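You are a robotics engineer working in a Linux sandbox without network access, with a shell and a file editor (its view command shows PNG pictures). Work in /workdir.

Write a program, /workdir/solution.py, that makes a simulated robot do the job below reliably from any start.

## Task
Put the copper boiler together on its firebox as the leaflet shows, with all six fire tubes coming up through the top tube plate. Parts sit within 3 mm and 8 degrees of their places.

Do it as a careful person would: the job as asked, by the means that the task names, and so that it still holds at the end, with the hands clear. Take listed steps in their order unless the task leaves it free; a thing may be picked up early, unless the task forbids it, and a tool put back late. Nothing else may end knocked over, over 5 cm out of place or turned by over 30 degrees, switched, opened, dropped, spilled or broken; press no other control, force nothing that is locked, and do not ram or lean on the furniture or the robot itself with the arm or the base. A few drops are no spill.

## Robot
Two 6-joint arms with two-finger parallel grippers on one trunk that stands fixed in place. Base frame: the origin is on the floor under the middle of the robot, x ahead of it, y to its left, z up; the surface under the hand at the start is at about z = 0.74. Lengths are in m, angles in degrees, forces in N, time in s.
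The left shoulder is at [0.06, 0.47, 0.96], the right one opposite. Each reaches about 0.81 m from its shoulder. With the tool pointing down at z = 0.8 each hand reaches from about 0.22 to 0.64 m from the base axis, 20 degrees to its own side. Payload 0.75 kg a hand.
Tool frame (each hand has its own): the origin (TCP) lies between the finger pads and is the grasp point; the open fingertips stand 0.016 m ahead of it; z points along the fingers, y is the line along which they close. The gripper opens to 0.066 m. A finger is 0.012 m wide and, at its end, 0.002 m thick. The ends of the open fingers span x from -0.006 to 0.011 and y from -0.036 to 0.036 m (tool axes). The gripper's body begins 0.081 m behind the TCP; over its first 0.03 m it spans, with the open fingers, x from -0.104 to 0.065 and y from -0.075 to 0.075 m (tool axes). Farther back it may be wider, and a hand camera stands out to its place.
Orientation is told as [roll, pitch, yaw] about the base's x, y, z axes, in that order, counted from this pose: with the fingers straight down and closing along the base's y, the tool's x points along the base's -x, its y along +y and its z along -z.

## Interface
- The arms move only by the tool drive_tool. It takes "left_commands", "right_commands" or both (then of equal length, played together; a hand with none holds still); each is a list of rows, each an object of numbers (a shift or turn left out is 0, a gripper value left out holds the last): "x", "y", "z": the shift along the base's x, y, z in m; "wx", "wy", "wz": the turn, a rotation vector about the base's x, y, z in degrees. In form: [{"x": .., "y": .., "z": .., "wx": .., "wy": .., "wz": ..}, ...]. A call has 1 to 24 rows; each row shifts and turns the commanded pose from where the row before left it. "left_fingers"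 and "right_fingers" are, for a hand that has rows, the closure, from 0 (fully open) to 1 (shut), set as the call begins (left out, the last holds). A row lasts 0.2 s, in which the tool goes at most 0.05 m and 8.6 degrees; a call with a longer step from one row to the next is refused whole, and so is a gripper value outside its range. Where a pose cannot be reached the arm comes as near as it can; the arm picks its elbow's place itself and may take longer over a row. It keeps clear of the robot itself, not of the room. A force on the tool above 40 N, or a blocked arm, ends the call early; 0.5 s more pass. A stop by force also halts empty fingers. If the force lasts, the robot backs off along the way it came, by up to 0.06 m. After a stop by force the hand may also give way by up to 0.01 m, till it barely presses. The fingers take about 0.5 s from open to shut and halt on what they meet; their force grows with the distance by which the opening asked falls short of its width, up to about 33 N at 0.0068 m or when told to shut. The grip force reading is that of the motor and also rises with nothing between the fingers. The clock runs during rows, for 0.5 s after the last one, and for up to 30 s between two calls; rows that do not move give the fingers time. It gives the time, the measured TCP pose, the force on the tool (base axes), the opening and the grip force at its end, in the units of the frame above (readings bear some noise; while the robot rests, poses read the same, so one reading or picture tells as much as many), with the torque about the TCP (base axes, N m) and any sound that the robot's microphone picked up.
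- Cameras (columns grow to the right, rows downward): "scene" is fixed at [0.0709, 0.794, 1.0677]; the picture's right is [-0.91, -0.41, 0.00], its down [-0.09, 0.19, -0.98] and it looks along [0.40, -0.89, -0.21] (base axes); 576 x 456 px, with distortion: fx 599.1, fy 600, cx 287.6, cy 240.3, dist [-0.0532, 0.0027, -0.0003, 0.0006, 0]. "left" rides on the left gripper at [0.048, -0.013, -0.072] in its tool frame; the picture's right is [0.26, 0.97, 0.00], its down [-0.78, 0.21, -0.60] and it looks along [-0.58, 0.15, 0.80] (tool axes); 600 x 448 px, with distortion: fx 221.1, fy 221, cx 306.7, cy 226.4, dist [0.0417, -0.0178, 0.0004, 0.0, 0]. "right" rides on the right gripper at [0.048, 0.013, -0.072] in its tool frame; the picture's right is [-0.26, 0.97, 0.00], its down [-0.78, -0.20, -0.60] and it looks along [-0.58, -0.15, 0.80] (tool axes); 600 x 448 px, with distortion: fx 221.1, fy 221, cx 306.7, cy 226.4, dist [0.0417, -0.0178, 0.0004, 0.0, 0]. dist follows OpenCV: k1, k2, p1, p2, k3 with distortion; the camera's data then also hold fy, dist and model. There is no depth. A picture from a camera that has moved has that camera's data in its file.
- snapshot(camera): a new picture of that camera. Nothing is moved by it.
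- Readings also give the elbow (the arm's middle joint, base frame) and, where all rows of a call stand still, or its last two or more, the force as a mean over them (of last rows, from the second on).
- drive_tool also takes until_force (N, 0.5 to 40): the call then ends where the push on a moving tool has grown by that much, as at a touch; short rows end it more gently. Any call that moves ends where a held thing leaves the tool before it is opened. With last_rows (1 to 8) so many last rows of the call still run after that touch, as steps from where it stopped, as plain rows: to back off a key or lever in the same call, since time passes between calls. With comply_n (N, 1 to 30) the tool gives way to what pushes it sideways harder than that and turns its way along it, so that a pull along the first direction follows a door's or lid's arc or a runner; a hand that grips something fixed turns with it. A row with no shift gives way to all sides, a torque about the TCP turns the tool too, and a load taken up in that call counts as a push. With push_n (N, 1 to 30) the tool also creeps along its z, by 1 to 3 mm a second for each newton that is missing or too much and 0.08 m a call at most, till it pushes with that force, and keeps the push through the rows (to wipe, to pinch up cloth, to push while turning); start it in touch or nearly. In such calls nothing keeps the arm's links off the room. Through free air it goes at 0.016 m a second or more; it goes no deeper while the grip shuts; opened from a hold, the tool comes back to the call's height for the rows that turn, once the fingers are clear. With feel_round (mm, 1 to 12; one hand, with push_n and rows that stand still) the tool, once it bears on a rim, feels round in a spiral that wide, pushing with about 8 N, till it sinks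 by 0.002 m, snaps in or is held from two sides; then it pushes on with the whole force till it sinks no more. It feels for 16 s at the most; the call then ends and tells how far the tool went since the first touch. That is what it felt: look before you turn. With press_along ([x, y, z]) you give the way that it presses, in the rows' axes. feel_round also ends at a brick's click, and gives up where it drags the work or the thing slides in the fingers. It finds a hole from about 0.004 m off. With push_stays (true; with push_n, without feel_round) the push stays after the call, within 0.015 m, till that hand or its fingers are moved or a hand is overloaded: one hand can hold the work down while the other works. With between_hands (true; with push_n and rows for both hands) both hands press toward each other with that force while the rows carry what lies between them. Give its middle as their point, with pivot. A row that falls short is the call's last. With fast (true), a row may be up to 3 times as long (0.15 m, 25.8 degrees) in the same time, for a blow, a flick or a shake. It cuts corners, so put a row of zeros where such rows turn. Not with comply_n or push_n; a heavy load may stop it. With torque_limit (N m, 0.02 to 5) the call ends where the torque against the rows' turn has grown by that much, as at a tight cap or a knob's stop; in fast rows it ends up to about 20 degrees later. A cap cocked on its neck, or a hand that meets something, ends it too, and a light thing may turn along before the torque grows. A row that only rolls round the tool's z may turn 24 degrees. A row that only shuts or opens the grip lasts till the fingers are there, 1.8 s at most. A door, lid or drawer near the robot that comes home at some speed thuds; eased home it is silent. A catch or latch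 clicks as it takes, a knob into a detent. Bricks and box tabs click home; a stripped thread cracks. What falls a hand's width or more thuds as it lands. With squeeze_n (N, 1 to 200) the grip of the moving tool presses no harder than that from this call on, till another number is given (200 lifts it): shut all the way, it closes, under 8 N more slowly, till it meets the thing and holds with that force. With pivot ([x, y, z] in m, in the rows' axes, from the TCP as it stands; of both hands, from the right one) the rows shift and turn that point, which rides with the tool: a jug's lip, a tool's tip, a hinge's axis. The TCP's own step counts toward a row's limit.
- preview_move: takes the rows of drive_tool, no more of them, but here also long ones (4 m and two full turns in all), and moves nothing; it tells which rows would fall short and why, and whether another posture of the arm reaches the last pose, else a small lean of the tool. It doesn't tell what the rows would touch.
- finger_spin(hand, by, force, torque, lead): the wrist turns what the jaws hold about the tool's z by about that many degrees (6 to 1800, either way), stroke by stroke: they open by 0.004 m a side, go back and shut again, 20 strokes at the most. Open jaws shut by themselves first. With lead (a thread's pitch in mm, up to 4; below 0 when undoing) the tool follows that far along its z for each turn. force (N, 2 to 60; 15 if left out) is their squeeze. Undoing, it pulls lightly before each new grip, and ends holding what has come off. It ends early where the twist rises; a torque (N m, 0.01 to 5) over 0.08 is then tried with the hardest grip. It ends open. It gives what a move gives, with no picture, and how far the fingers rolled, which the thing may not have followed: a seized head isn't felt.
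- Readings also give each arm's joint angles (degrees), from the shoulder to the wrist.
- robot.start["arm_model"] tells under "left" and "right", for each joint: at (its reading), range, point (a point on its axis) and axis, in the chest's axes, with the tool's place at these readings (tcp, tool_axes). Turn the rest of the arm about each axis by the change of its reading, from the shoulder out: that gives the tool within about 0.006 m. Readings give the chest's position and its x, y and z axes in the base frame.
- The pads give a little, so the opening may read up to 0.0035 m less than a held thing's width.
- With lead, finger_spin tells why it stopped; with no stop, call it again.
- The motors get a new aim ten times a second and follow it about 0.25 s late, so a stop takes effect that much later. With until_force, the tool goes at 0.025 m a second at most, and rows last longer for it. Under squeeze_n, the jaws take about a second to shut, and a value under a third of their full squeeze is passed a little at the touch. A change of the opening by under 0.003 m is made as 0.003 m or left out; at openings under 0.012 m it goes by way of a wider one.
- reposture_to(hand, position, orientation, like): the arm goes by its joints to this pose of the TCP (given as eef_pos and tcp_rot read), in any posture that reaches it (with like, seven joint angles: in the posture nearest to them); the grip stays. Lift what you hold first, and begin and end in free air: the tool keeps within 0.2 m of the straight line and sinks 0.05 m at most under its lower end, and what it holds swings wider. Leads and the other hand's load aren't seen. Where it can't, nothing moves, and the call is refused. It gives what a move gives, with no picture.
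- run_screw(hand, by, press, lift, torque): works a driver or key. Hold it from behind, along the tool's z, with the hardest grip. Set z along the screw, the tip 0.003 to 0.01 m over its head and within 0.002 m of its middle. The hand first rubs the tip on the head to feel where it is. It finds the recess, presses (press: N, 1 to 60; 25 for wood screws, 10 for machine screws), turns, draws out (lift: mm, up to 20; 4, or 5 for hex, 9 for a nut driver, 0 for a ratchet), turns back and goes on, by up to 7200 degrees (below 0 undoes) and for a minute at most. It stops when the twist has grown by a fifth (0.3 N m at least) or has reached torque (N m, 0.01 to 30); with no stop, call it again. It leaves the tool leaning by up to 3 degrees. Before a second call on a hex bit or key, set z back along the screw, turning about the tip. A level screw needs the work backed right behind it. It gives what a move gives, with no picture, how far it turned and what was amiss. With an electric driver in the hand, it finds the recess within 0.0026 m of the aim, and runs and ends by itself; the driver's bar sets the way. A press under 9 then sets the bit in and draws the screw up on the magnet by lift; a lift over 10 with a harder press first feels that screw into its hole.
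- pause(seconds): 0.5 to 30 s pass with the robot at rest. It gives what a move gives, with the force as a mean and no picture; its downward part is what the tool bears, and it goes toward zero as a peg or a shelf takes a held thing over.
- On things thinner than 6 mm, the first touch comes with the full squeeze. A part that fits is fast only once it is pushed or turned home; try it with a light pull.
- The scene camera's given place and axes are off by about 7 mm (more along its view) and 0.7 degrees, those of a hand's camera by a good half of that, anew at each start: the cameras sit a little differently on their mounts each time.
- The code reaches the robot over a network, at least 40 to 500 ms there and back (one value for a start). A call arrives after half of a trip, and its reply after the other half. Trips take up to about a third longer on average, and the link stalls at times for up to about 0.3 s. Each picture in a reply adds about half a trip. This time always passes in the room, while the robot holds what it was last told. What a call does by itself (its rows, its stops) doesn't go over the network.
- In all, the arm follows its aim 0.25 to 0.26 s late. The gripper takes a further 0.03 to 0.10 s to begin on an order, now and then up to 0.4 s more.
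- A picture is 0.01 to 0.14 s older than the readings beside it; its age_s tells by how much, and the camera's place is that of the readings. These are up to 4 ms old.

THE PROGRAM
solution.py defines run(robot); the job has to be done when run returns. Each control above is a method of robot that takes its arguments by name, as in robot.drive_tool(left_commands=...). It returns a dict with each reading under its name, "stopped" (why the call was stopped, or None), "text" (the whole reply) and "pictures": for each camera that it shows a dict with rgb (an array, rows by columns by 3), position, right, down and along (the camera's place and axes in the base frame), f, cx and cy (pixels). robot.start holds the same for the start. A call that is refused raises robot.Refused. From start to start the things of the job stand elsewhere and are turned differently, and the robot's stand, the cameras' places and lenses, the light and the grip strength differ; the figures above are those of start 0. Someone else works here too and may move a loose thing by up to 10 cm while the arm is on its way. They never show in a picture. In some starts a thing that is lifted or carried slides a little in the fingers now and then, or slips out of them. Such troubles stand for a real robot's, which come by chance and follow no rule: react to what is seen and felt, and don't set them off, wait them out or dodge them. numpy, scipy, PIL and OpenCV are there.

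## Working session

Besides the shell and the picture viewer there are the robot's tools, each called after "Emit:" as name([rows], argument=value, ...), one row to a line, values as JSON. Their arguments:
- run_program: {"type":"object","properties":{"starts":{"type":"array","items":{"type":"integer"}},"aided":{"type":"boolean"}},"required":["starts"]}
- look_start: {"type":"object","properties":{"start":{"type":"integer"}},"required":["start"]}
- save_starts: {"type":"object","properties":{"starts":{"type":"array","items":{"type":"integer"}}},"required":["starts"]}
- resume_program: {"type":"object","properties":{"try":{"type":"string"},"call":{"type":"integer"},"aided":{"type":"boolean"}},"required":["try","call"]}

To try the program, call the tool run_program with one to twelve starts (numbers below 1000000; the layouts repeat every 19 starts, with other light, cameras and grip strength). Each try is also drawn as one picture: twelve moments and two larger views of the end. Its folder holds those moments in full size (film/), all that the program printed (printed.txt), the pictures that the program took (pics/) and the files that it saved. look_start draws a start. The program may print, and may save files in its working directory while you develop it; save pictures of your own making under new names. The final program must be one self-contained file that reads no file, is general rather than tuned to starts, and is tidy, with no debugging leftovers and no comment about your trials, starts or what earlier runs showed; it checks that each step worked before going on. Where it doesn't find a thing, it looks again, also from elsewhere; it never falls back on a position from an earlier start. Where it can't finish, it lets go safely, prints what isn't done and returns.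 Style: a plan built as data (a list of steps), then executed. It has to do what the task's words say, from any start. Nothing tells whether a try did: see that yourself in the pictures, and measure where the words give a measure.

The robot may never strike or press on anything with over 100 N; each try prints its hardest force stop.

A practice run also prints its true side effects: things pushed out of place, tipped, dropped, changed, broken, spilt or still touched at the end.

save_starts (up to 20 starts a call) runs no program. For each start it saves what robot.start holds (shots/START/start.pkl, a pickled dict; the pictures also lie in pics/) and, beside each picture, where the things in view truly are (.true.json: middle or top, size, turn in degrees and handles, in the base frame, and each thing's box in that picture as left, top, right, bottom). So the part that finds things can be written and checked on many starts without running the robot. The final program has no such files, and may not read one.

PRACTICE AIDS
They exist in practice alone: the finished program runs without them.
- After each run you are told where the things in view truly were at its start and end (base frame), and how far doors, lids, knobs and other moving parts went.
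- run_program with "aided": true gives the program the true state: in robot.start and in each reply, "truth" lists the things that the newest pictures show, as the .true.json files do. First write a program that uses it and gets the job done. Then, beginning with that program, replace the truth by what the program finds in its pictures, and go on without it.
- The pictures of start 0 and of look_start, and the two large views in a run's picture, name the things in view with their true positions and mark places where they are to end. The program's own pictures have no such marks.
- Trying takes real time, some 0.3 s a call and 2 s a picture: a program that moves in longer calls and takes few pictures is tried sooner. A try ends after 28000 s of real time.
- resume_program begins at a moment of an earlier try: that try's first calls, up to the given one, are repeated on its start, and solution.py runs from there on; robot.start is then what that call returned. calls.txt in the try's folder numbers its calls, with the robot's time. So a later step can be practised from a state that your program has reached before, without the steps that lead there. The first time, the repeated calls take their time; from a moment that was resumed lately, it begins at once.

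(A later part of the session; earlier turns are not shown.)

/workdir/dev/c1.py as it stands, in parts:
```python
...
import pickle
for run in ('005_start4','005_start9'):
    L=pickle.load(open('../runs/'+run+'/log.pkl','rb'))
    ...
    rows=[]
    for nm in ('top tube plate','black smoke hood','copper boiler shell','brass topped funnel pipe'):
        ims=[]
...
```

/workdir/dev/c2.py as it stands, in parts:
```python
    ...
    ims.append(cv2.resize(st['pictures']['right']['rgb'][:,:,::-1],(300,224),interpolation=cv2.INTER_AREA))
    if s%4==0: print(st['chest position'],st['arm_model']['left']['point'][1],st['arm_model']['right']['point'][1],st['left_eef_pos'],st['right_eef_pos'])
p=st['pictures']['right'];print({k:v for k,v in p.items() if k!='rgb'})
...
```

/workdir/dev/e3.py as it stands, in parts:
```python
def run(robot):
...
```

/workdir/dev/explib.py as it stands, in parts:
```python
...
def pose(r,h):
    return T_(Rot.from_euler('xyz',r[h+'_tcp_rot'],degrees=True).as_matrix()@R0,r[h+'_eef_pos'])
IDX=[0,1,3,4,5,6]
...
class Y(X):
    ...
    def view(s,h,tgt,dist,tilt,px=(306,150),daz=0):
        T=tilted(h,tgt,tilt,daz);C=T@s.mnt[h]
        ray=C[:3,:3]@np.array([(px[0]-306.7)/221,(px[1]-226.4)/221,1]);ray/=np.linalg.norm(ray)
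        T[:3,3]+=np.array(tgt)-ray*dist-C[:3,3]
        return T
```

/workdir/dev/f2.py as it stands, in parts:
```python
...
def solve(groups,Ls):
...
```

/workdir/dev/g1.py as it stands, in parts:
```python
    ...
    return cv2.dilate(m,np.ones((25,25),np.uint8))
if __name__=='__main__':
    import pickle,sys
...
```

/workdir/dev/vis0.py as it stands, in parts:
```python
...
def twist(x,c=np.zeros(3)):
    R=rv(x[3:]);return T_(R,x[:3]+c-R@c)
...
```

View /workdir/v/a.png

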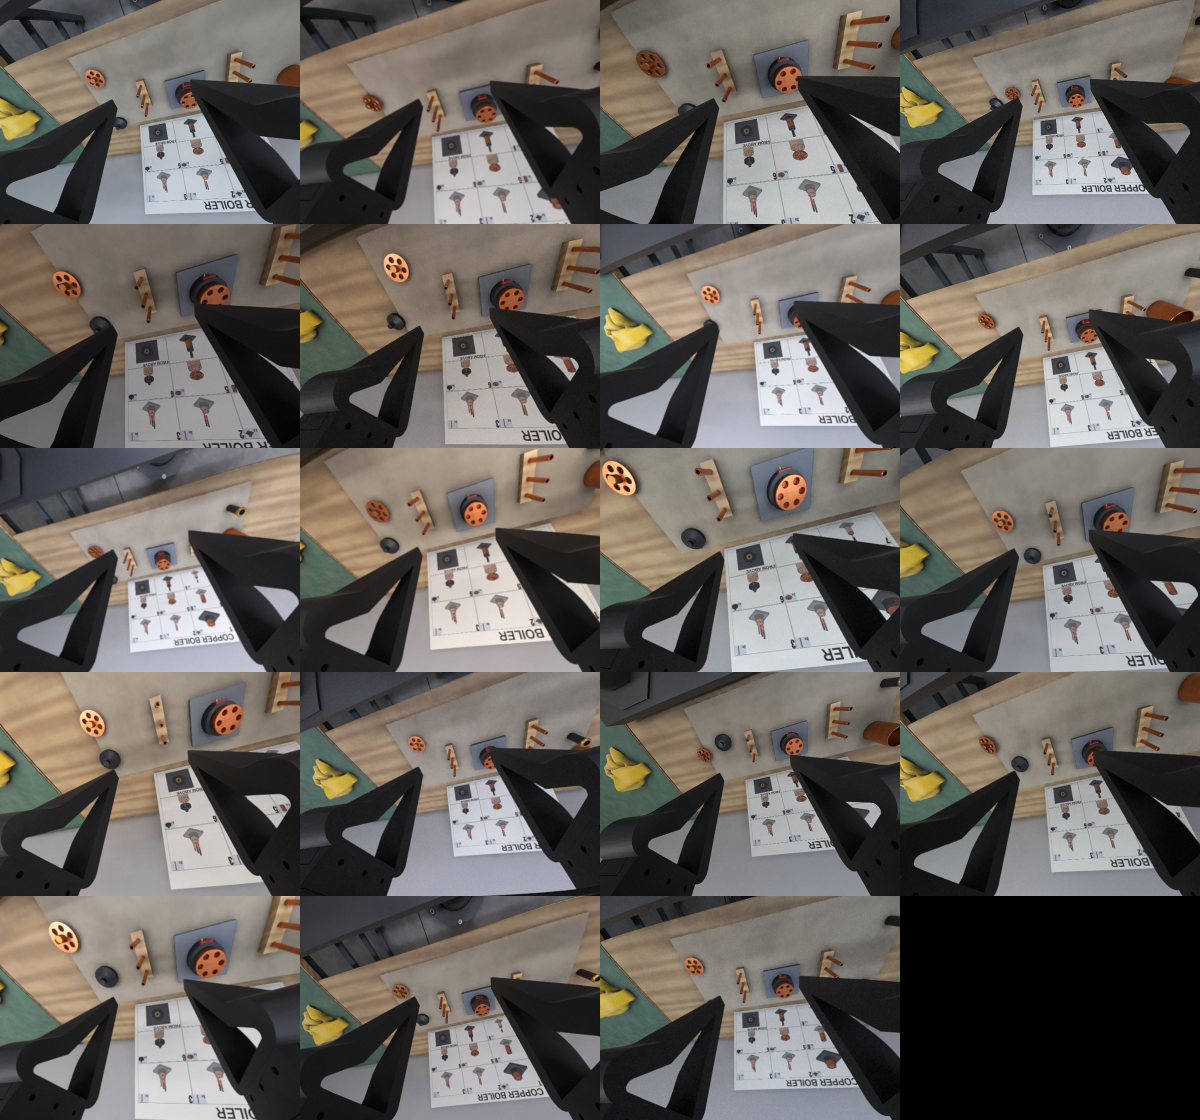

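```bash
cd /workdir/dev; cat > c3.py <<'EOF'
from vis0 import *
import pickle,json
out=[]
for s,c in ((4,'right'),(2,'right'),(4,'left')):
    st=pickle.load(open(f'../shots/{s}/start.pkl','rb'))
    im=st['pictures'][c]['rgb'][::-1,::-1,::-1]
    im=im[0:230,100:380] if c=='right' else im[0:230,220:500]
    im=np.clip(im*(235/np.percentile(im,97)),0,255).astype(np.uint8)
    out.append(cv2.resize(im,None,fx=2.6,fy=2.6,interpolation=cv2.INTER_LANCZOS4))
cv2.imwrite('../v/a.png',np.hstack(out[:2]))
EOF
python3 c3.py
```

```text
(no output)
```

View /workdir/v/a.png

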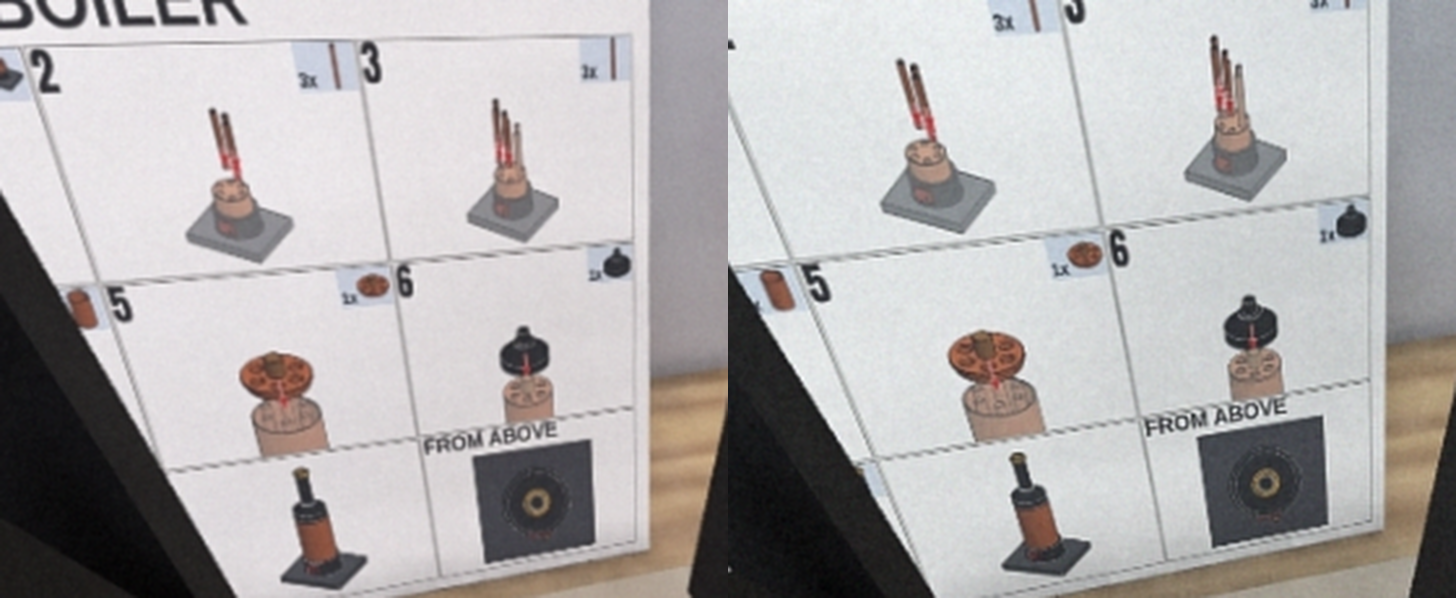

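```bash
mkdir -p /workdir/dev/src; cd /workdir/dev/src
cat > 1_geometry.py <<'EOF'
"""Puts the copper boiler together on its firebox.

One hand carries a part while the other hand's camera watches. Every picture is matched against
the outlines of the known shapes, and a Kalman filter turns the matches into the true poses of the
hands, the cameras and the parts. Lengths are in mm and angles in radians, except at the robot's
interface.
"""
import itertools
from collections import namedtuple

import cv2
import numpy as np
from numpy.linalg import inv, norm, solve
from scipy.spatial import ConvexHull
from scipy.spatial.transform import Rotation

DEG = np.pi / 180
X, Y, Z = np.eye(3)
HANDS = ("left", "right")
OTHER = {"left": "right", "right": "left"}
SIDE = {"left": 1, "right": -1}


# ---------------------------------------------------------------- poses

def pose(shift=(0, 0, 0), turn=(0, 0, 0)):
    """The 4x4 pose with this origin, turned by this rotation vector."""
    T = np.eye(4)
    T[:3, :3] = cv2.Rodrigues(np.array(turn, float))[0]
    T[:3, 3] = shift
    return T


def turned(axis, angle):
    return pose(turn=axis * angle)


def twisted(twist):
    return pose(twist[:3], twist[3:])


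def turn_of(T):
    return Rotation.from_matrix(T[:3, :3]).as_rotvec()


def between(A, B):
    """The shift and the turn, in base axes, that take pose A to pose B."""
    return B[:3, 3] - A[:3, 3], turn_of(B[:3, :3] @ A[:3, :3].T)


def blend(A, B, share):
    shift, turn = between(A, B)
    return pose(A[:3, 3] + share * shift, share * turn) @ pose(-A[:3, 3]) @ A


def carry(T, points):
    return np.asarray(points) @ T[:3, :3].T + T[:3, 3]


def adjoint(T):
    """Takes a twist from T's own frame to the frame that T is given in."""
    R = T[:3, :3]
    return np.block([[R, np.cross(T[:3, 3], R.T).T], [0 * R, R]])


def unit(v):
    return v / (norm(v, axis=-1, keepdims=True) + 1e-12)


def angle_between(a, b):
    return np.arccos(np.clip(unit(a) @ unit(b), -1, 1))


def radial(angle):
    return np.stack([np.cos(angle), np.sin(angle), 0 * angle], -1)


def spread(shift, degrees):
    """Standard deviations of a twist, from those of its shift and its turn."""
    return np.r_[np.broadcast_to(shift, 3), np.broadcast_to(degrees, 3) * DEG]


def cov_root(cov):
    values, vectors = np.linalg.eigh(cov)
    return vectors * np.sqrt(np.maximum(values, 0))


DOWN = turned(Y, np.pi)     # the tool with its fingers straight down
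EOF
cat > 2_shapes.py <<'EOF'


# ---------------------------------------------------------------- shapes

# By what the logarithm of (r, g, b) falls from a thing of this colour to its surroundings.
CONTRAST = {"copper": (3.3, -3.3, 0), "brass": (0, 2, -2), "wood": (5, 0, -5), "blue": (-5, 0, 5),
            "black": (-.83, -.83, -.83), "hole": (-.74, -.74, -.74), "plain": (0, 0, 0),
            "robot": (0, 0, 0)}
COLOURS = list(CONTRAST)
CONTRASTS = np.array(list(CONTRAST.values()))
EDGE_STEP = 3.0


def line_samples(a, b, step=EDGE_STEP):
    """Points along a straight edge, and its direction at each."""
    count = max(1, int(norm(b - a) / step + .37))
    points = a + (np.arange(count)[:, None] + .5) / count * (b - a)
    return points, np.tile(unit(b - a), (count, 1))


def ring_samples(radius, z):
    angles = np.linspace(0, 2 * np.pi, 12 * (1 + int(radius / 7.3)), endpoint=False)
    return radius * radial(angles) + z * Z, radial(angles + np.pi / 2)


def stacked(rows):
    return tuple(np.concatenate(column) for column in zip(*rows))


class Turned:
    """A solid of revolution about z, given by the corners (r, z) of its section."""

    def __init__(self, colour, *corners):
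        self.colour, self.traced = COLOURS.index(colour), True
        self.start = np.array(corners, float)
        self.run = np.roll(self.start, -1, 0) - self.start
        self.rings = [ring_samples(r, z) for r, z in self.start if r > 0]
        self.cloud = np.vstack([ring_samples(r + share * dr, z + share * dz)[0]
                                for (r, z), (dr, dz) in zip(self.start, self.run) if r > 0
                                for share in np.arange(0, 1, 12 / max(12, abs(dz)))])

    def edges(self, eye):
        rows = list(self.rings)
        for (r, z), (dr, dz) in zip(self.start, self.run):
            cosine = (r + dr / dz * (eye[2] - z)) / norm(eye[:2]) if dz > 2 else 1
            for side in (1, -1) if abs(cosine) < 1 else ():
                out = radial(np.arctan2(eye[1], eye[0]) + side * np.arccos(cosine))
                rows.append(line_samples(out * r + Z * z, out * (r + dr) + Z * (z + dz)))
        return stacked(rows)

    def hit(self, eye, rays):
        (r, z), (dr, dz) = self.start.T[:, :, None], self.run.T[:, :, None]
        at_eye, slope = r * dz + dr * (eye[2] - z), dr * rays[:, 2]
        a = dz ** 2 * (1 - rays[:, 2] ** 2) - slope ** 2 + 1e-12
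        b = dz ** 2 * (rays[:, :2] @ eye[:2]) - at_eye * slope
        c = dz ** 2 * (eye[:2] @ eye[:2]) - at_eye ** 2
        t = (np.sqrt(np.maximum(b * b - a * c, 0)) * np.array([[[1]], [[-1]]]) - b) / a
        out = np.hypot(eye[0] + t * rays[:, 0], eye[1] + t * rays[:, 1]) - r
        up = eye[2] + t * rays[:, 2] - z
        along, length = out * dr + up * dz, np.hypot(dr, dz)
        on = (along >= 0) & (along <= length ** 2) & (abs(out * dz - up * dr) < .002 * length)
        return np.where(on & (t > 0), t, np.inf).min((0, 1))

    def distance(self, points):
        offset = np.c_[norm(points[:, :2], axis=1), points[:, 2]][:, None] - self.start
        share = np.clip((offset * self.run).sum(2) / (self.run ** 2).sum(1), 0, 1)
        gap = norm(offset - share[..., None] * self.run, axis=2).min(1)
        rise = offset[..., 1] / (self.run[:, 1] + 1e-9)
        crossings = (rise >= 0) & (rise < 1) & (offset[..., 0] < rise * self.run[:, 0])
        return np.where(crossings.sum(1) % 2, -gap, gap)


class Block:
    """A convex solid between two level rectangles, each given as (x0, x1, y0, y1, z)."""

    def __init__(self, colour, first, second, traced=False):
        self.colour, self.traced = COLOURS.index(colour), traced
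        corners = np.array([[(x0, y0, z), (x1, y0, z), (x1, y1, z), (x0, y1, z)]
                            for x0, x1, y0, y1, z in (first, second)], float)
        self.planes = np.unique(ConvexHull(corners.reshape(-1, 3)).equations.round(5), axis=0)
        self.ends = [(corners[i, j - 1], corners[i, j]) for i in (0, 1) for j in range(4)]
        self.ends += list(zip(*corners))
        self.cloud = np.vstack([*corners] + [line_samples(a, b, max(7, norm(b - a) / 12))[0]
                                             for a, b in self.ends])

    def edges(self, eye):
        return stacked(line_samples(a + 1.5 * unit(b - a), b - 1.5 * unit(b - a), 5)
                       for a, b in self.ends)

    def hit(self, eye, rays):
        slope = rays @ self.planes[:, :3].T + 1e-12
        t = -(self.planes[:, :3] @ eye + self.planes[:, 3]) / slope
        enter = np.where(slope < 0, t, -np.inf).max(1)
        leave = np.where(slope > 0, t, np.inf).min(1)
        return np.where((enter > 0) & (enter < leave), enter, np.inf)

    def distance(self, points):
        return (points @ self.planes[:, :3].T + self.planes[:, 3]).max(1)


def box(colour, x, y, z, traced=False):
    return Block(colour, (*x, *y, z[0]), (*x, *y, z[1]), traced)


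class Shape:
    """Some solids, and marks: edges within one colour, as (points, directions, outward, colours)."""

    def __init__(self, *solids, marks=None):
        self.solids, self.marks = solids, marks
        self.cloud = np.vstack([solid.cloud for solid in solids])
        self.middle = (self.cloud.min(0) + self.cloud.max(0)) / 2
        self.radius = norm(self.cloud - self.middle, axis=1).max()

    def distance(self, points):
        return np.min([solid.distance(points) for solid in self.solids], 0)


def hole_marks(radius, z):
    points, directions = ring_samples(radius, z)
    colours = np.full(len(points), COLOURS.index("hole"))
    return stacked((points + centre, directions, points - z * Z, colours) for centre in HOLES)


def finger_marks(opening):
    """The edges that the two fingers show to their own hand's camera."""
    rows = []
    for side in (1, -1):
        for a, b, out in (((7, 0, 13.2), (2, 0, 13.2), (0, -1, 1)),
                          ((-1.6, .3, 9.9), (-23.3, 6.3, -50), (-1, -1, 0)),
                          ((9.6, 3.6, 10.9), (17.6, 19.6, -27.9), (1, 1, 0))):
            a, b = ((np.array(end) + Y * opening / 2) * (1, side, 1) for end in (a, b))
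            points, directions = line_samples(a, b, min(2.5, norm(b - a) / 5))
            rows.append((points, directions, 0 * points + np.multiply(out, (1, side, 1)),
                         np.full(len(points), COLOURS.index("black"))))
    return stacked(rows)


def gripper_shape(hand, opening):
    """A hand in its tool frame: two fingers, the rail, the camera, its mount and the wrist."""
    sections = ((-1.5, 10, 0, 3.5, 14.5), (-18, 19.5, 3, 22, -30), (-27, 37, 5, 27, -55),
                (-27, 37, 3, 27, -81))
    fingers = [Block("robot", *((x0, x1, *sorted((side * (y0 + opening / 2),
                                                  side * (y1 + opening / 2))), z)
                                for x0, x1, y0, y1, z in pair))
               for side in (1, -1) for pair in zip(sections, sections[1:])]
    lens = -13 * SIDE[hand]
    return Shape(*fingers, box("robot", (-35, 35), (-75, 75), (-111, -81)),
                 box("robot", (35, 68), (lens - 22, lens + 22), (-111, -62)),
                 box("robot", (-104, -35), (-45, 45), (-125, -81)),
                 box("robot", (-40, 40), (-35, 35), (-230, -111)))


# The kit's frame lies on the board, under the middle of the firebox.
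TABLE = -9
BOSS_TOP = 70
HOLES = 18.5 * radial(np.arange(30, 360, 60) * DEG)
RACK_SLOTS = [(x, y, 4) for y in (-135, 135) for x in (-64, -30, 4)]
SURROUNDINGS = Shape(box("wood", (-400, 600), (-900, 900), (-60, TABLE)),
                     box("plain", (-195, 95), (-320, 320), (TABLE, 0)),
                     Block("plain", (113, 310, -300, 300, TABLE), (238, 310, -300, 300, 258)))
STATION = Shape(box("blue", (-54.8, 54.8), (-59.6, 59.6), (0, 13.8), True),
                Turned("black", (0, 13.8), (35.6, 13.8), (33.8, 44), (0, 44)),
                Turned("copper", (0, 44), (27, 44), (27, 69.5), (0, 69.5)),
                box("robot", (-43, -28), (-16, 16), (12, 40)),
                box("wood", (-80, 20), (-148, -122), (0, 20), True),
                box("wood", (-80, 20), (122, 148), (0, 20), True),
                marks=hole_marks(4.72, 69.5))
EOF
cat > 4_vision.py <<'EOF'


# ---------------------------------------------------------------- matching outlines to pictures

Edges = namedtuple("Edges", "points directions outward colours")
Match = namedtuple("Match", "twist information pull quality count")
EDGE_NOISE = .35    # px, of one point on an edge
EDGE_SWELL = .25    # px, by which blur makes a whole thing look fatter or thinner


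class View:
    """A picture with its lens. Points are in the camera's frame: right, down, along."""

    def __init__(self, picture):
        self.focal = np.array([picture["f"], picture["fy"]])
        self.centre = np.array([picture["cx"], picture["cy"]])
        self.lens = picture["dist"]
        self.rgb = cv2.GaussianBlur(picture["rgb"].astype(np.float32), (0, 0), .6)
        self.log = np.log(self.rgb + 8)
        self.size = np.array(self.rgb.shape[1::-1])

    def project(self, points):
        flat = points[..., :2] / np.maximum(points[..., 2:], 1e-3)
        r2 = np.minimum((flat ** 2).sum(-1, keepdims=True), 3.6)
        skew = np.array([self.lens[3], self.lens[2]])
        stretch = 1 + self.lens[0] * r2 + self.lens[1] * r2 ** 2 + 2 * (flat @ skew)[..., None]
        return (flat * stretch + skew * r2) * self.focal + self.centre

    def shows(self, points):
        pixels = self.project(points)
        return (points[..., 2] > 15) & (pixels > 4).all(-1) & (pixels < self.size - 5).all(-1)

    @staticmethod
    def sample(image, pixels):
        return cv2.remap(image, pixels.astype(np.float32), None, cv2.INTER_LINEAR,
                         borderMode=cv2.BORDER_REPLICATE)

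    def trace(self, T, edges):
        """The pixels of edges at pose T, their outward normals, and the outward motion per twist."""
        points = carry(T, edges.points)
        pixels = self.project(points)
        flow = np.stack([self.project(points + .01 * axis) - pixels for axis in T[:3, :3].T], -1) * 100
        normals = unit(np.einsum("nij,nj->ni", flow, edges.directions)[:, ::-1] * (-1, 1))
        motion = np.einsum("ni,nij->nj", normals, flow)
        sign = np.sign((motion * edges.outward).sum(1))[:, None]
        return pixels, sign * normals, sign * np.c_[motion, np.cross(edges.points, motion)]

    def contrast(self, pixels, step, colours):
        """From 0 to 1, how much each pixel looks like the edge of a thing of its colour."""
        fall = self.sample(self.log, pixels - step) - self.sample(self.log, pixels + step)
        return np.clip((fall * CONTRASTS[colours]).sum(-1), 0, 1)

    def nearest_edges(self, pixels, normals, colours, reach):
        """How far along each normal the likeliest edge lies, and how clear it is."""
        offsets = np.arange(-reach - 3, reach + 3.01, .5)
        line = pixels[:, None] + offsets[:, None] * normals[:, None]
        across = normals[:, None, ::-1] * (-1, 1)
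        rgb = np.mean([self.sample(self.rgb, line + k * across) for k in (-1, 0, 1)], 0)
        log, offsets = np.log(rgb + 8), offsets[6:-6]
        slope = norm(rgb[:, 7:-5] - rgb[:, 5:-7], axis=2)
        clear = np.clip(((log[:, 2:-10] - log[:, 10:-2]) * CONTRASTS[colours][:, None]).sum(2), 0, 1)
        clear[:, [0, -1]] = 0
        clear[:, 1:-1] *= (slope[:, 1:-1] >= slope[:, :-2]) & (slope[:, 1:-1] > slope[:, 2:])
        merit = clear * np.sqrt(slope) * np.exp(-.5 * (offsets / (.6 * reach)) ** 2)
        rows, best = np.arange(len(pixels)), np.clip(merit.argmax(1), 1, len(offsets) - 2)
        a, b, c = (slope[rows, best + k] for k in (-1, 0, 1))
        peak = .25 * np.clip((a - c) / np.minimum(a - 2 * b + c, -1e-6), -1, 1)
        return offsets[best] + peak, clear[rows, best]


def cast(bodies, points):
    """The range and the colour of what the camera sees toward each point among (shape, pose)s."""
    rays = unit(points)
    reach, colour = np.full(len(rays), np.inf), np.full(len(rays), -1)
    for shape, T in bodies:
        middle = carry(T, shape.middle)
        near = np.flatnonzero(middle @ middle - (rays @ middle) ** 2 < shape.radius ** 2)
        for solid in shape.solids if len(near) else ():
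            t = solid.hit(-T[:3, 3] @ T[:3, :3], rays[near] @ T[:3, :3])
            first = t < reach[near]
            reach[near[first]], colour[near[first]] = t[first], solid.colour
    return reach, colour


def outline(view, shape, T, others):
    """The edges of a shape at pose T that the camera sees against something of another colour."""
    bodies, eye = others + [(shape, T)], -T[:3, 3] @ T[:3, :3]

    def keep(edges, chosen):
        return Edges(*(column[chosen] for column in edges))

    def beside(edges, pixels):
        """How far behind the edges, and in what colour, the scene lies so many pixels outside."""
        ranges = norm(edges.points - eye, axis=1)
        offset = edges.outward * ranges[:, None] * pixels / view.focal[0]
        reach, colour = cast(bodies, carry(T, edges.points + offset))
        return reach - ranges, colour

    rows = []
    for solid in shape.solids:
        if solid.traced:
            points, directions = solid.edges(eye)
            across = unit(np.cross(points - eye, directions))
            rows += [(points, directions, side * across, np.full(len(points), solid.colour))
                     for side in (1, -1)]
    edges = Edges(*stacked(rows))
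    edges = keep(edges, view.shows(carry(T, edges.points)))
    for pixels in (.2, 2):
        behind, colour = beside(edges, -pixels)
        edges = keep(edges, (colour == edges.colours) & (abs(behind) < 6 + 6 * pixels))
        behind, colour = beside(edges, pixels)
        edges = keep(edges, (colour != edges.colours) & (colour != COLOURS.index("robot"))
                     & (behind > -4 - 3 * pixels))
    if shape.marks:
        marks = Edges(*shape.marks)
        marks = keep(marks._replace(outward=unit(marks.outward)), view.shows(carry(T, marks.points)))
        for pixels in (-2, 2):
            marks = keep(marks, abs(beside(marks, pixels)[0]) < 4)
        edges = Edges(*stacked([edges, marks]))
    return edges


def rough_guesses(view, T, edges, root):
    """The few twists, in units of their spread, that put the outline on the most contrast."""
    _, normals, motion = view.trace(T, edges)
    doubt = np.sqrt(np.mean(((motion @ root) ** 2).sum(1)))
    if doubt < 1.5:
        return np.zeros((1, 6))
    some = np.linspace(0, len(normals) - 1, min(len(normals), 150)).astype(int)
    random, guesses = np.random.default_rng(0), np.zeros((1, 6))
    for scatter, children, kept in ((1.3, int(min(4000, 150 * doubt)), 40), (.35, 25, 12), (.12, 25, 3)):
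        brood = guesses.repeat(children, 0)
        guesses = np.vstack([guesses, brood + scatter * random.normal(size=brood.shape)])
        twists = guesses @ root.T
        turns = Rotation.from_rotvec(twists[:, 3:]).as_matrix()
        points = edges.points[some] @ turns.transpose(0, 2, 1) + twists[:, None, :3]
        step = normals[some] * np.clip(.25 * scatter * doubt, 2, 4)
        score = view.contrast(view.project(carry(T, points)), step, edges.colours[some]).mean(1)
        guesses = guesses[np.argsort(.004 * (guesses ** 2).sum(1) - score)[:kept]]
    return guesses


def settle(view, T, edges, root, guess, reaches):
    """Pulls an outline onto the picture's edges. Gives the new guess and the match."""
    state = np.r_[guess, 0]
    for reach in reaches:
        pixels, normals, _ = view.trace(T @ twisted(root @ state[:6]), edges)
        offsets, clear = view.nearest_edges(pixels, normals, edges.colours, reach)
        found = pixels + offsets[:, None] * normals
        for _ in range(3):
            pixels, _, motion = view.trace(T @ twisted(root @ state[:6]), edges)
            miss = ((found - pixels) * normals).sum(1) - EDGE_SWELL * state[6]
            weight = clear / (1 + (miss / (.25 * reach)) ** 2) ** 2 / EDGE_NOISE ** 2
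            A = np.c_[motion @ root, np.full(len(miss), EDGE_SWELL)]
            step = solve(A.T * weight @ A + np.eye(7), A.T @ (weight * miss) - state)
            before, state = state, state + step
    A = np.c_[motion, np.full(len(miss), EDGE_SWELL)]
    information = A.T * weight @ A + np.diag([0] * 6 + [1])
    pull = A.T @ (weight * (miss + A @ np.r_[root @ before[:6], before[6]]))
    swell = information[:6, 6] / information[6, 6]
    return state[:6], Match(root @ state[:6], information[:6, :6] - np.outer(swell, information[6, :6]),
                            pull[:6] - swell * pull[6], np.mean((clear > .3) & (abs(miss) < 1)),
                            len(miss))


def match(view, T, cov, edges_at):
    """Matches a body expected at pose T, with this covariance of its twist. None if it is hidden."""
    root, edges = cov_root(cov), edges_at(T)
    if len(edges.points) < 12:
        return None
    tries = [settle(view, T, edges, root, guess, (5, 3, 2))
             for guess in rough_guesses(view, T, edges, root)]
    guess, best = max(tries, key=lambda tried: tried[1].quality - .004 * tried[0] @ tried[0])
    edges = edges_at(T @ twisted(best.twist))
    if len(edges.points) < 12:
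        return None
    return settle(view, T, edges, root, guess, (3, 2, 2))[1]
EOF
cd ..; cat > lib.py <<'EOF'
import glob,pickle,sys,time,os
def load(*skip):
    src=''.join(open(f).read() for f in sorted(glob.glob('/workdir/dev/src/*.py')))
    open('/workdir/dev/built.py','w').write(src)
load()
from built import *
import built
np.set_printoptions(precision=2,suppress=True,linewidth=200,sign=' ',floatmode='fixed')
def camT(p):
    T=np.eye(4);U,_,V=np.linalg.svd(np.array([p['right'],p['down'],p['along']]).T);T[:3,:3]=U@V;T[:3,3]=np.array(p['position'])*1000;return T
def toolT(r,h):
    T=np.eye(4);T[:3,:3]=Rotation.from_euler('xyz',r[h+'_tcp_rot'],degrees=True).as_matrix();T=T@DOWN;T[:3,3]=np.array(r[h+'_eef_pos'])*1000;return T
def canvas(rgb,S,gamma=.75):
    return cv2.resize((255*(rgb[:,:,::-1]/255.)**gamma).astype(np.uint8),None,fx=S,fy=S,interpolation=cv2.INTER_CUBIC)
def dots(im,view,T,edges,S,col=None):
    if len(edges.points)==0: return
    u,n,_=view.trace(T,edges);off,c=view.nearest_edges(u,n,edges.colours,2)
    for p,o,w in zip(u,off,c):
        cv2.circle(im,tuple(((p+.5)*S*8-4).astype(int)),8,col or ((0,255,0) if w>.3 and abs(o)<1 else (255,0,255)),-1,cv2.LINE_AA,3)
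def shade(im,view,bodies,S,step=2):
    g=np.stack(np.meshgrid(np.arange(0,600,step),np.arange(0,448,step)),-1).reshape(-1,2).astype(float)
    P=np.c_[(g-view.centre)/view.focal,np.ones(len(g))]
    for _ in range(15): P[:,:2]+=(g-view.project(P))/view.focal
    t,c=cast(bodies,P);m=cv2.resize((c==COLOURS.index('robot')).reshape(-1,600//step).astype(np.uint8),im.shape[1::-1],interpolation=cv2.INTER_NEAREST)
    cv2.drawContours(im,cv2.findContours(m,cv2.RETR_LIST,cv2.CHAIN_APPROX_NONE)[0],-1,(0,255,255),1)
EOF
cat > t1.py <<'EOF'
from lib import *
L=pickle.load(open('../runs/006_start6/log.pkl','rb'));ims=[]
for h in HANDS:
    E=[e for e in L if 'pic' in e and e['cam']==h];print([e['r'][h+'_opening'] for e in E])
    v=View(E[0]['pic']);M=inv(camT(E[0]['pic']))@toolT(E[0]['r'],h);ed=Edges(*finger_marks(66))
    A=adjoint(inv(M));cov=A@np.diag(spread(3.5,.4)**2)@A.T
    t=time.time();m=match(v,M,cov,lambda T:Edges(*(c[v.shows(carry(T,ed.points))] for c in ed)));print(m.twist,m.quality,time.time()-t);M=M@twisted(m.twist)
    row=[]
    for e in (E[0],E[2],E[-2]):
        v=View(e['pic']);im=canvas(e['pic']['rgb'],1,.5);o=e['r'][h+'_opening']*1000
        shade(im,v,[(gripper_shape(h,o),M)],1,1);row.append(im)
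    ims.append(np.hstack(row))
cv2.imwrite('../v/a.png',np.vstack(ims))
EOF
python3 t1.py
```

```text
[0.066, 0.0499, 0.033, 0.0169, 0.01, 0.0, 0.0655]
[ 6.98  1.37 -1.08  0.00  0.01  0.00] 1.0 0.05347108840942383
[0.066, 0.0499, 0.033, 0.0169, 0.01, 0.0, 0.0658]
[ 2.86  1.68 -1.72 -0.01  0.00 -0.00] 1.0 0.04784035682678223
```

View /workdir/v/a.png

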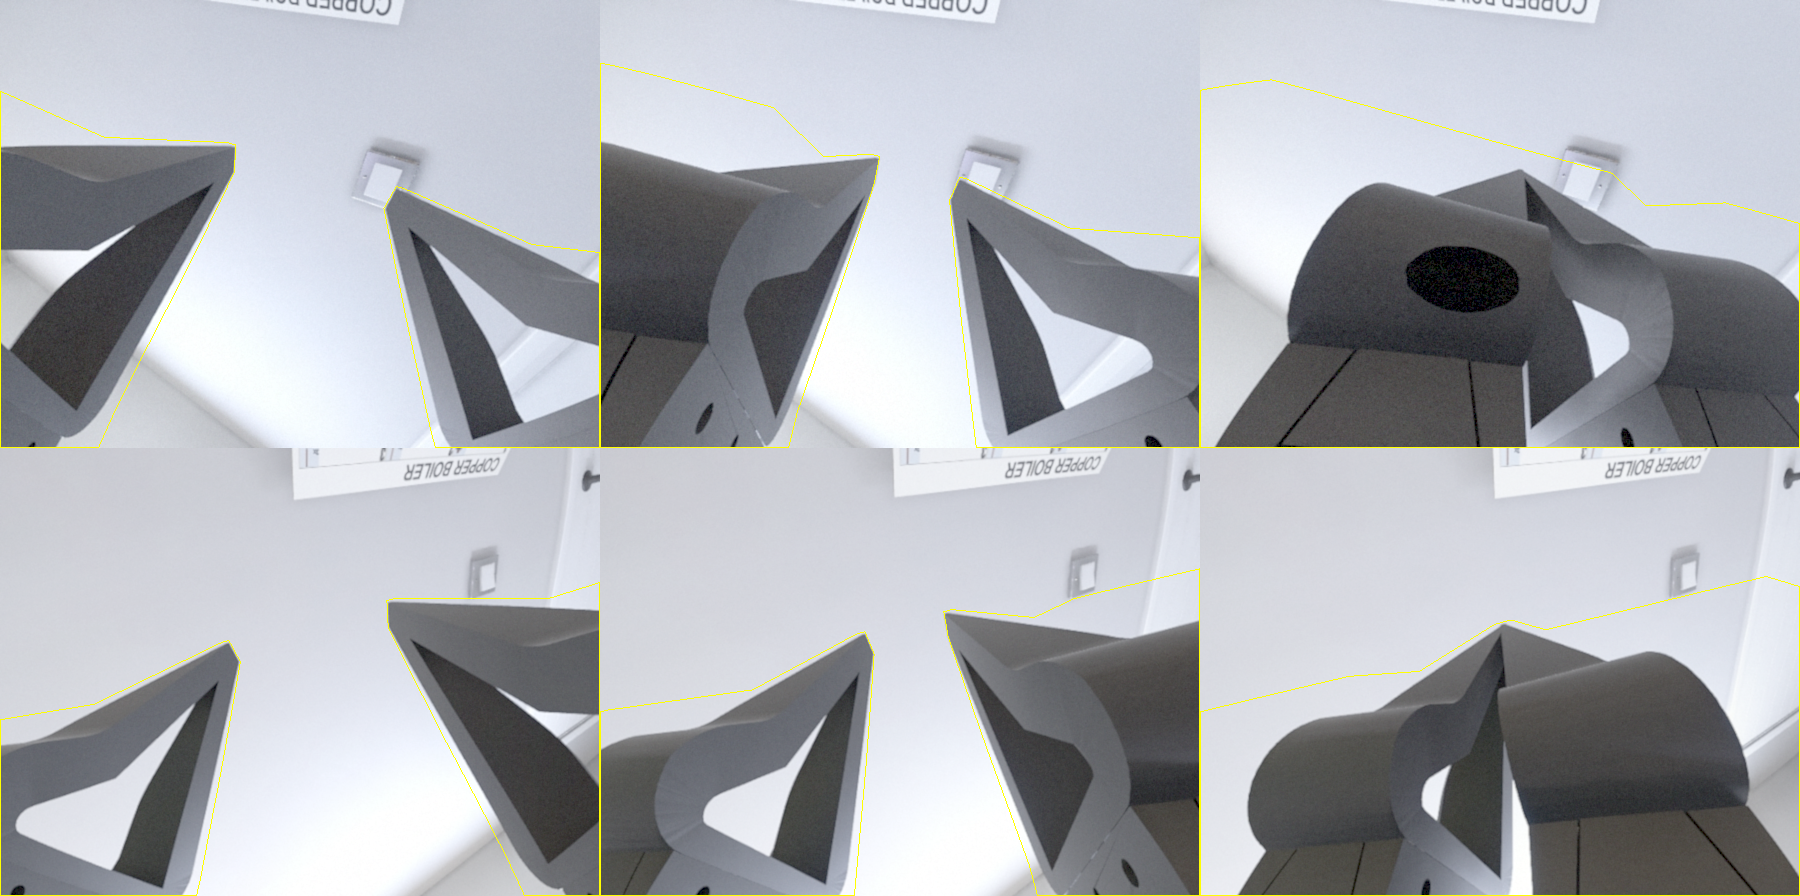

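```bash
cd /workdir/dev; python3 - <<'EOF'
s=open('src/2_shapes.py').read()
s=s.replace("""(-18, 19.5, 3, 22, -30), (-27, 37, 5, 27, -55),
                (-27, 37, 3, 27, -81))""","""(-18, 18.7, 3, 22, -30), (-27, 30, 5, 27, -60),
                (-27, 33, 3, 27, -81))""")
open('src/2_shapes.py','w').write(s)
EOF
cat > cal.py <<'EOF'
from lib import *
from scipy.optimize import least_squares
MODELS={
'top tube plate':(dict(sr=27,sz=6,fz=6,ft=10,hr=5.8,kr=7,kz=26,kb=25),lambda g:Shape(Turned('copper',(0,0),(g['sr'],0),(g['sr'],g['fz']),(30,g['fz']),(30,10),(g['kr'],10),(g['kr'],g['kb']),(0,g['kb'])),Turned('plain',(0,g['kb']),(g['kr'],g['kb']),(g['kr'],g['kb']+.5),(0,g['kb']+.5)),marks=hole_marks(g['hr'],10)),13),
'black smoke hood':(dict(sz=10,cr=12,cz=26,pr=7,pz=40),lambda g:Shape(Turned('black',(0,0),(30,0),(30,g['sz']),(g['cr'],g['cz']),(g['pr'],g['cz']),(g['pr'],g['pz']),(0,g['pz']))),20),
'copper boiler shell':(dict(h=90,r=30),lambda g:Shape(Turned('copper',(27.6,0),(30,0),(g['r'],g['h']),(27.6,g['h']))),45),
'brass topped funnel pipe':(dict(r=10,r1=10,z1=55,br=13.5,bz=60,tr=11,ir=8),lambda g:Shape(Turned('black',(0,0),(g['r'],0),(g['r1'],g['z1']),(0,g['z1'])),Turned('brass',(g['ir'],g['z1']),(g['r1'],g['z1']),(g['br'],g['bz']),(g['tr'],65),(g['ir'],65))),32.5)}
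def bundle(items,g,mk,rounds=(4,3,3,2,2,2)):
    keys=list(g)
    for reach in rounds:
        sh=mk(g);obs=[]
        for o in items:
            v=o['v'];e=outline(v,sh,o['M'],o['oth']);u,n,mo=v.trace(o['M'],e);off,c=v.nearest_edges(u,n,e.colours,reach);o['e']=e
            eye=-o['M'][:3,3]@o['M'][:3,:3]
            def allp(s): return np.vstack([x.edges(eye)[0] for x in s.solids if x.traced]+([s.marks[0]] if s.marks else []))
            P=allp(sh);idx=norm(e.points[:,None]-P,axis=2).argmin(1);G=[]
            for k in keys:
                P2=allp(mk({**g,k:g[k]+1e-3}));G.append(((P2-P)[idx]*mo[:,:3]).sum(1)*1e3 if P2.shape==P.shape else 0*off)
            obs.append((mo,np.array(G).T,off,c))
        n=len(keys);x=np.zeros(n+1+6*len(items));A=[]
        for i,(mo,G,off,c) in enumerate(obs):
            a=np.zeros((len(off),len(x)));a[:,:n]=G;a[:,n]=1;a[:,n+1+6*i:n+7+6*i]=mo;A.append(a)
        A=np.vstack(A);off=np.concatenate([o[2] for o in obs]);c=np.concatenate([o[3] for o in obs])
        pr=np.r_[[1/2.**2]*n,1/.1**2,np.tile(1/spread(10,4)**2,len(items))]
        for _ in range(4):
            r=off-A@x;w=c/(1+(r/(.3*reach))**2)**2/.1;x=solve(A.T*w@A+np.diag(pr),A.T@(w*off))
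        for k,d in zip(keys,x): g[k]+=d
        for i,o in enumerate(items): o['M']=o['M']@twisted(x[n+1+6*i:][:6])
    print('inl %.2f'%np.mean((c>.3)&(abs(r)<.7)),'rms %.2f'%np.sqrt((w*r*r).sum()/w.sum()),'swell %.2f'%x[n],' '.join('%s=%.2f'%kv for kv in g.items()))
    return g
if __name__=='__main__':
  rows=[]
  for nm,(g,mk,mid) in MODELS.items():
    items=[]
    for run in ('005_start4','005_start9'):
        L=pickle.load(open('../runs/'+run+'/log.pkl','rb'));t=[t for t in L[0]['r']['truth'] if t['name']==nm][0]
        for e in L:
            if e['tag']==nm and 'pic' in e:
                v=View(e['pic']);C=inv(camT(e['pic']));best=None;sh=mk(g)
                oth=[(gripper_shape(e['cam'],72),C@toolT(e['r'],e['cam']))]
                for yaw in ((0,15,30,45) if 'plate' in nm else (0,)):
                    M=C@pose(np.array(t['centre'])*1000-Z*mid,Z*yaw*DEG)
                    m=match(v,M,np.diag(spread(10,(3,3,6 if 'plate' in nm else 0))**2),lambda T:outline(v,sh,T,oth))
                    if best is None or m.quality>best[0]: best=(m.quality,M@twisted(m.twist))
                items.append(dict(v=v,M=best[1],oth=oth,rgb=e['pic']['rgb'],q=best[0]))
    print(nm,np.array([o['q'] for o in items]));g=bundle(items,g,mk);ims=[]
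    for o in items[1:4]+items[6:8]:
        S=4;im=canvas(o['rgb'],S);dots(im,o['v'],o['M'],o['e'],S);P=carry(o['M'],Z*mid);c=o['v'].project(P)*S;r=int(221*(48 if 'shell' in nm else 38)/P[2]*S)
        ims.append(cv2.resize(cv2.getRectSubPix(im,(2*r,2*r),tuple(map(float,c))),(280,280),interpolation=cv2.INTER_AREA))
    rows.append(np.hstack(ims))
  cv2.imwrite('../v/a.png',np.vstack(rows))
EOF
time python3 cal.py
```

```text
top tube plate [ 0.76  0.72  0.71  0.76  0.75  0.77  0.72  0.76]
inl 0.74 rms 0.19 swell -0.45 sr=26.87 sz=6.00 fz=6.08 ft=10.00 hr=6.44 kr=5.12 kz=26.00 kb=22.38
black smoke hood [ 1.00  1.00  0.97  0.88  0.97  1.00  0.94  0.68]
inl 0.93 rms 0.14 swell -0.00 sz=12.11 cr=14.49 cz=25.30 pr=7.79 pz=39.26
copper boiler shell [ 0.83  0.75  0.84  0.97  0.76  0.82  0.98  0.90]
inl 0.82 rms 0.23 swell -0.09 h=88.39 r=29.39
brass topped funnel pipe [ 0.89  0.76  0.77  0.76  0.94  0.89  0.77  0.68]
inl 0.84 rms 0.20 swell -0.04 r=10.02 r1=9.81 z1=55.62 br=12.35 bz=60.25 tr=9.34 ir=7.69
real	0m6.471s
user	0m8.190s
sys	0m0.327s
```

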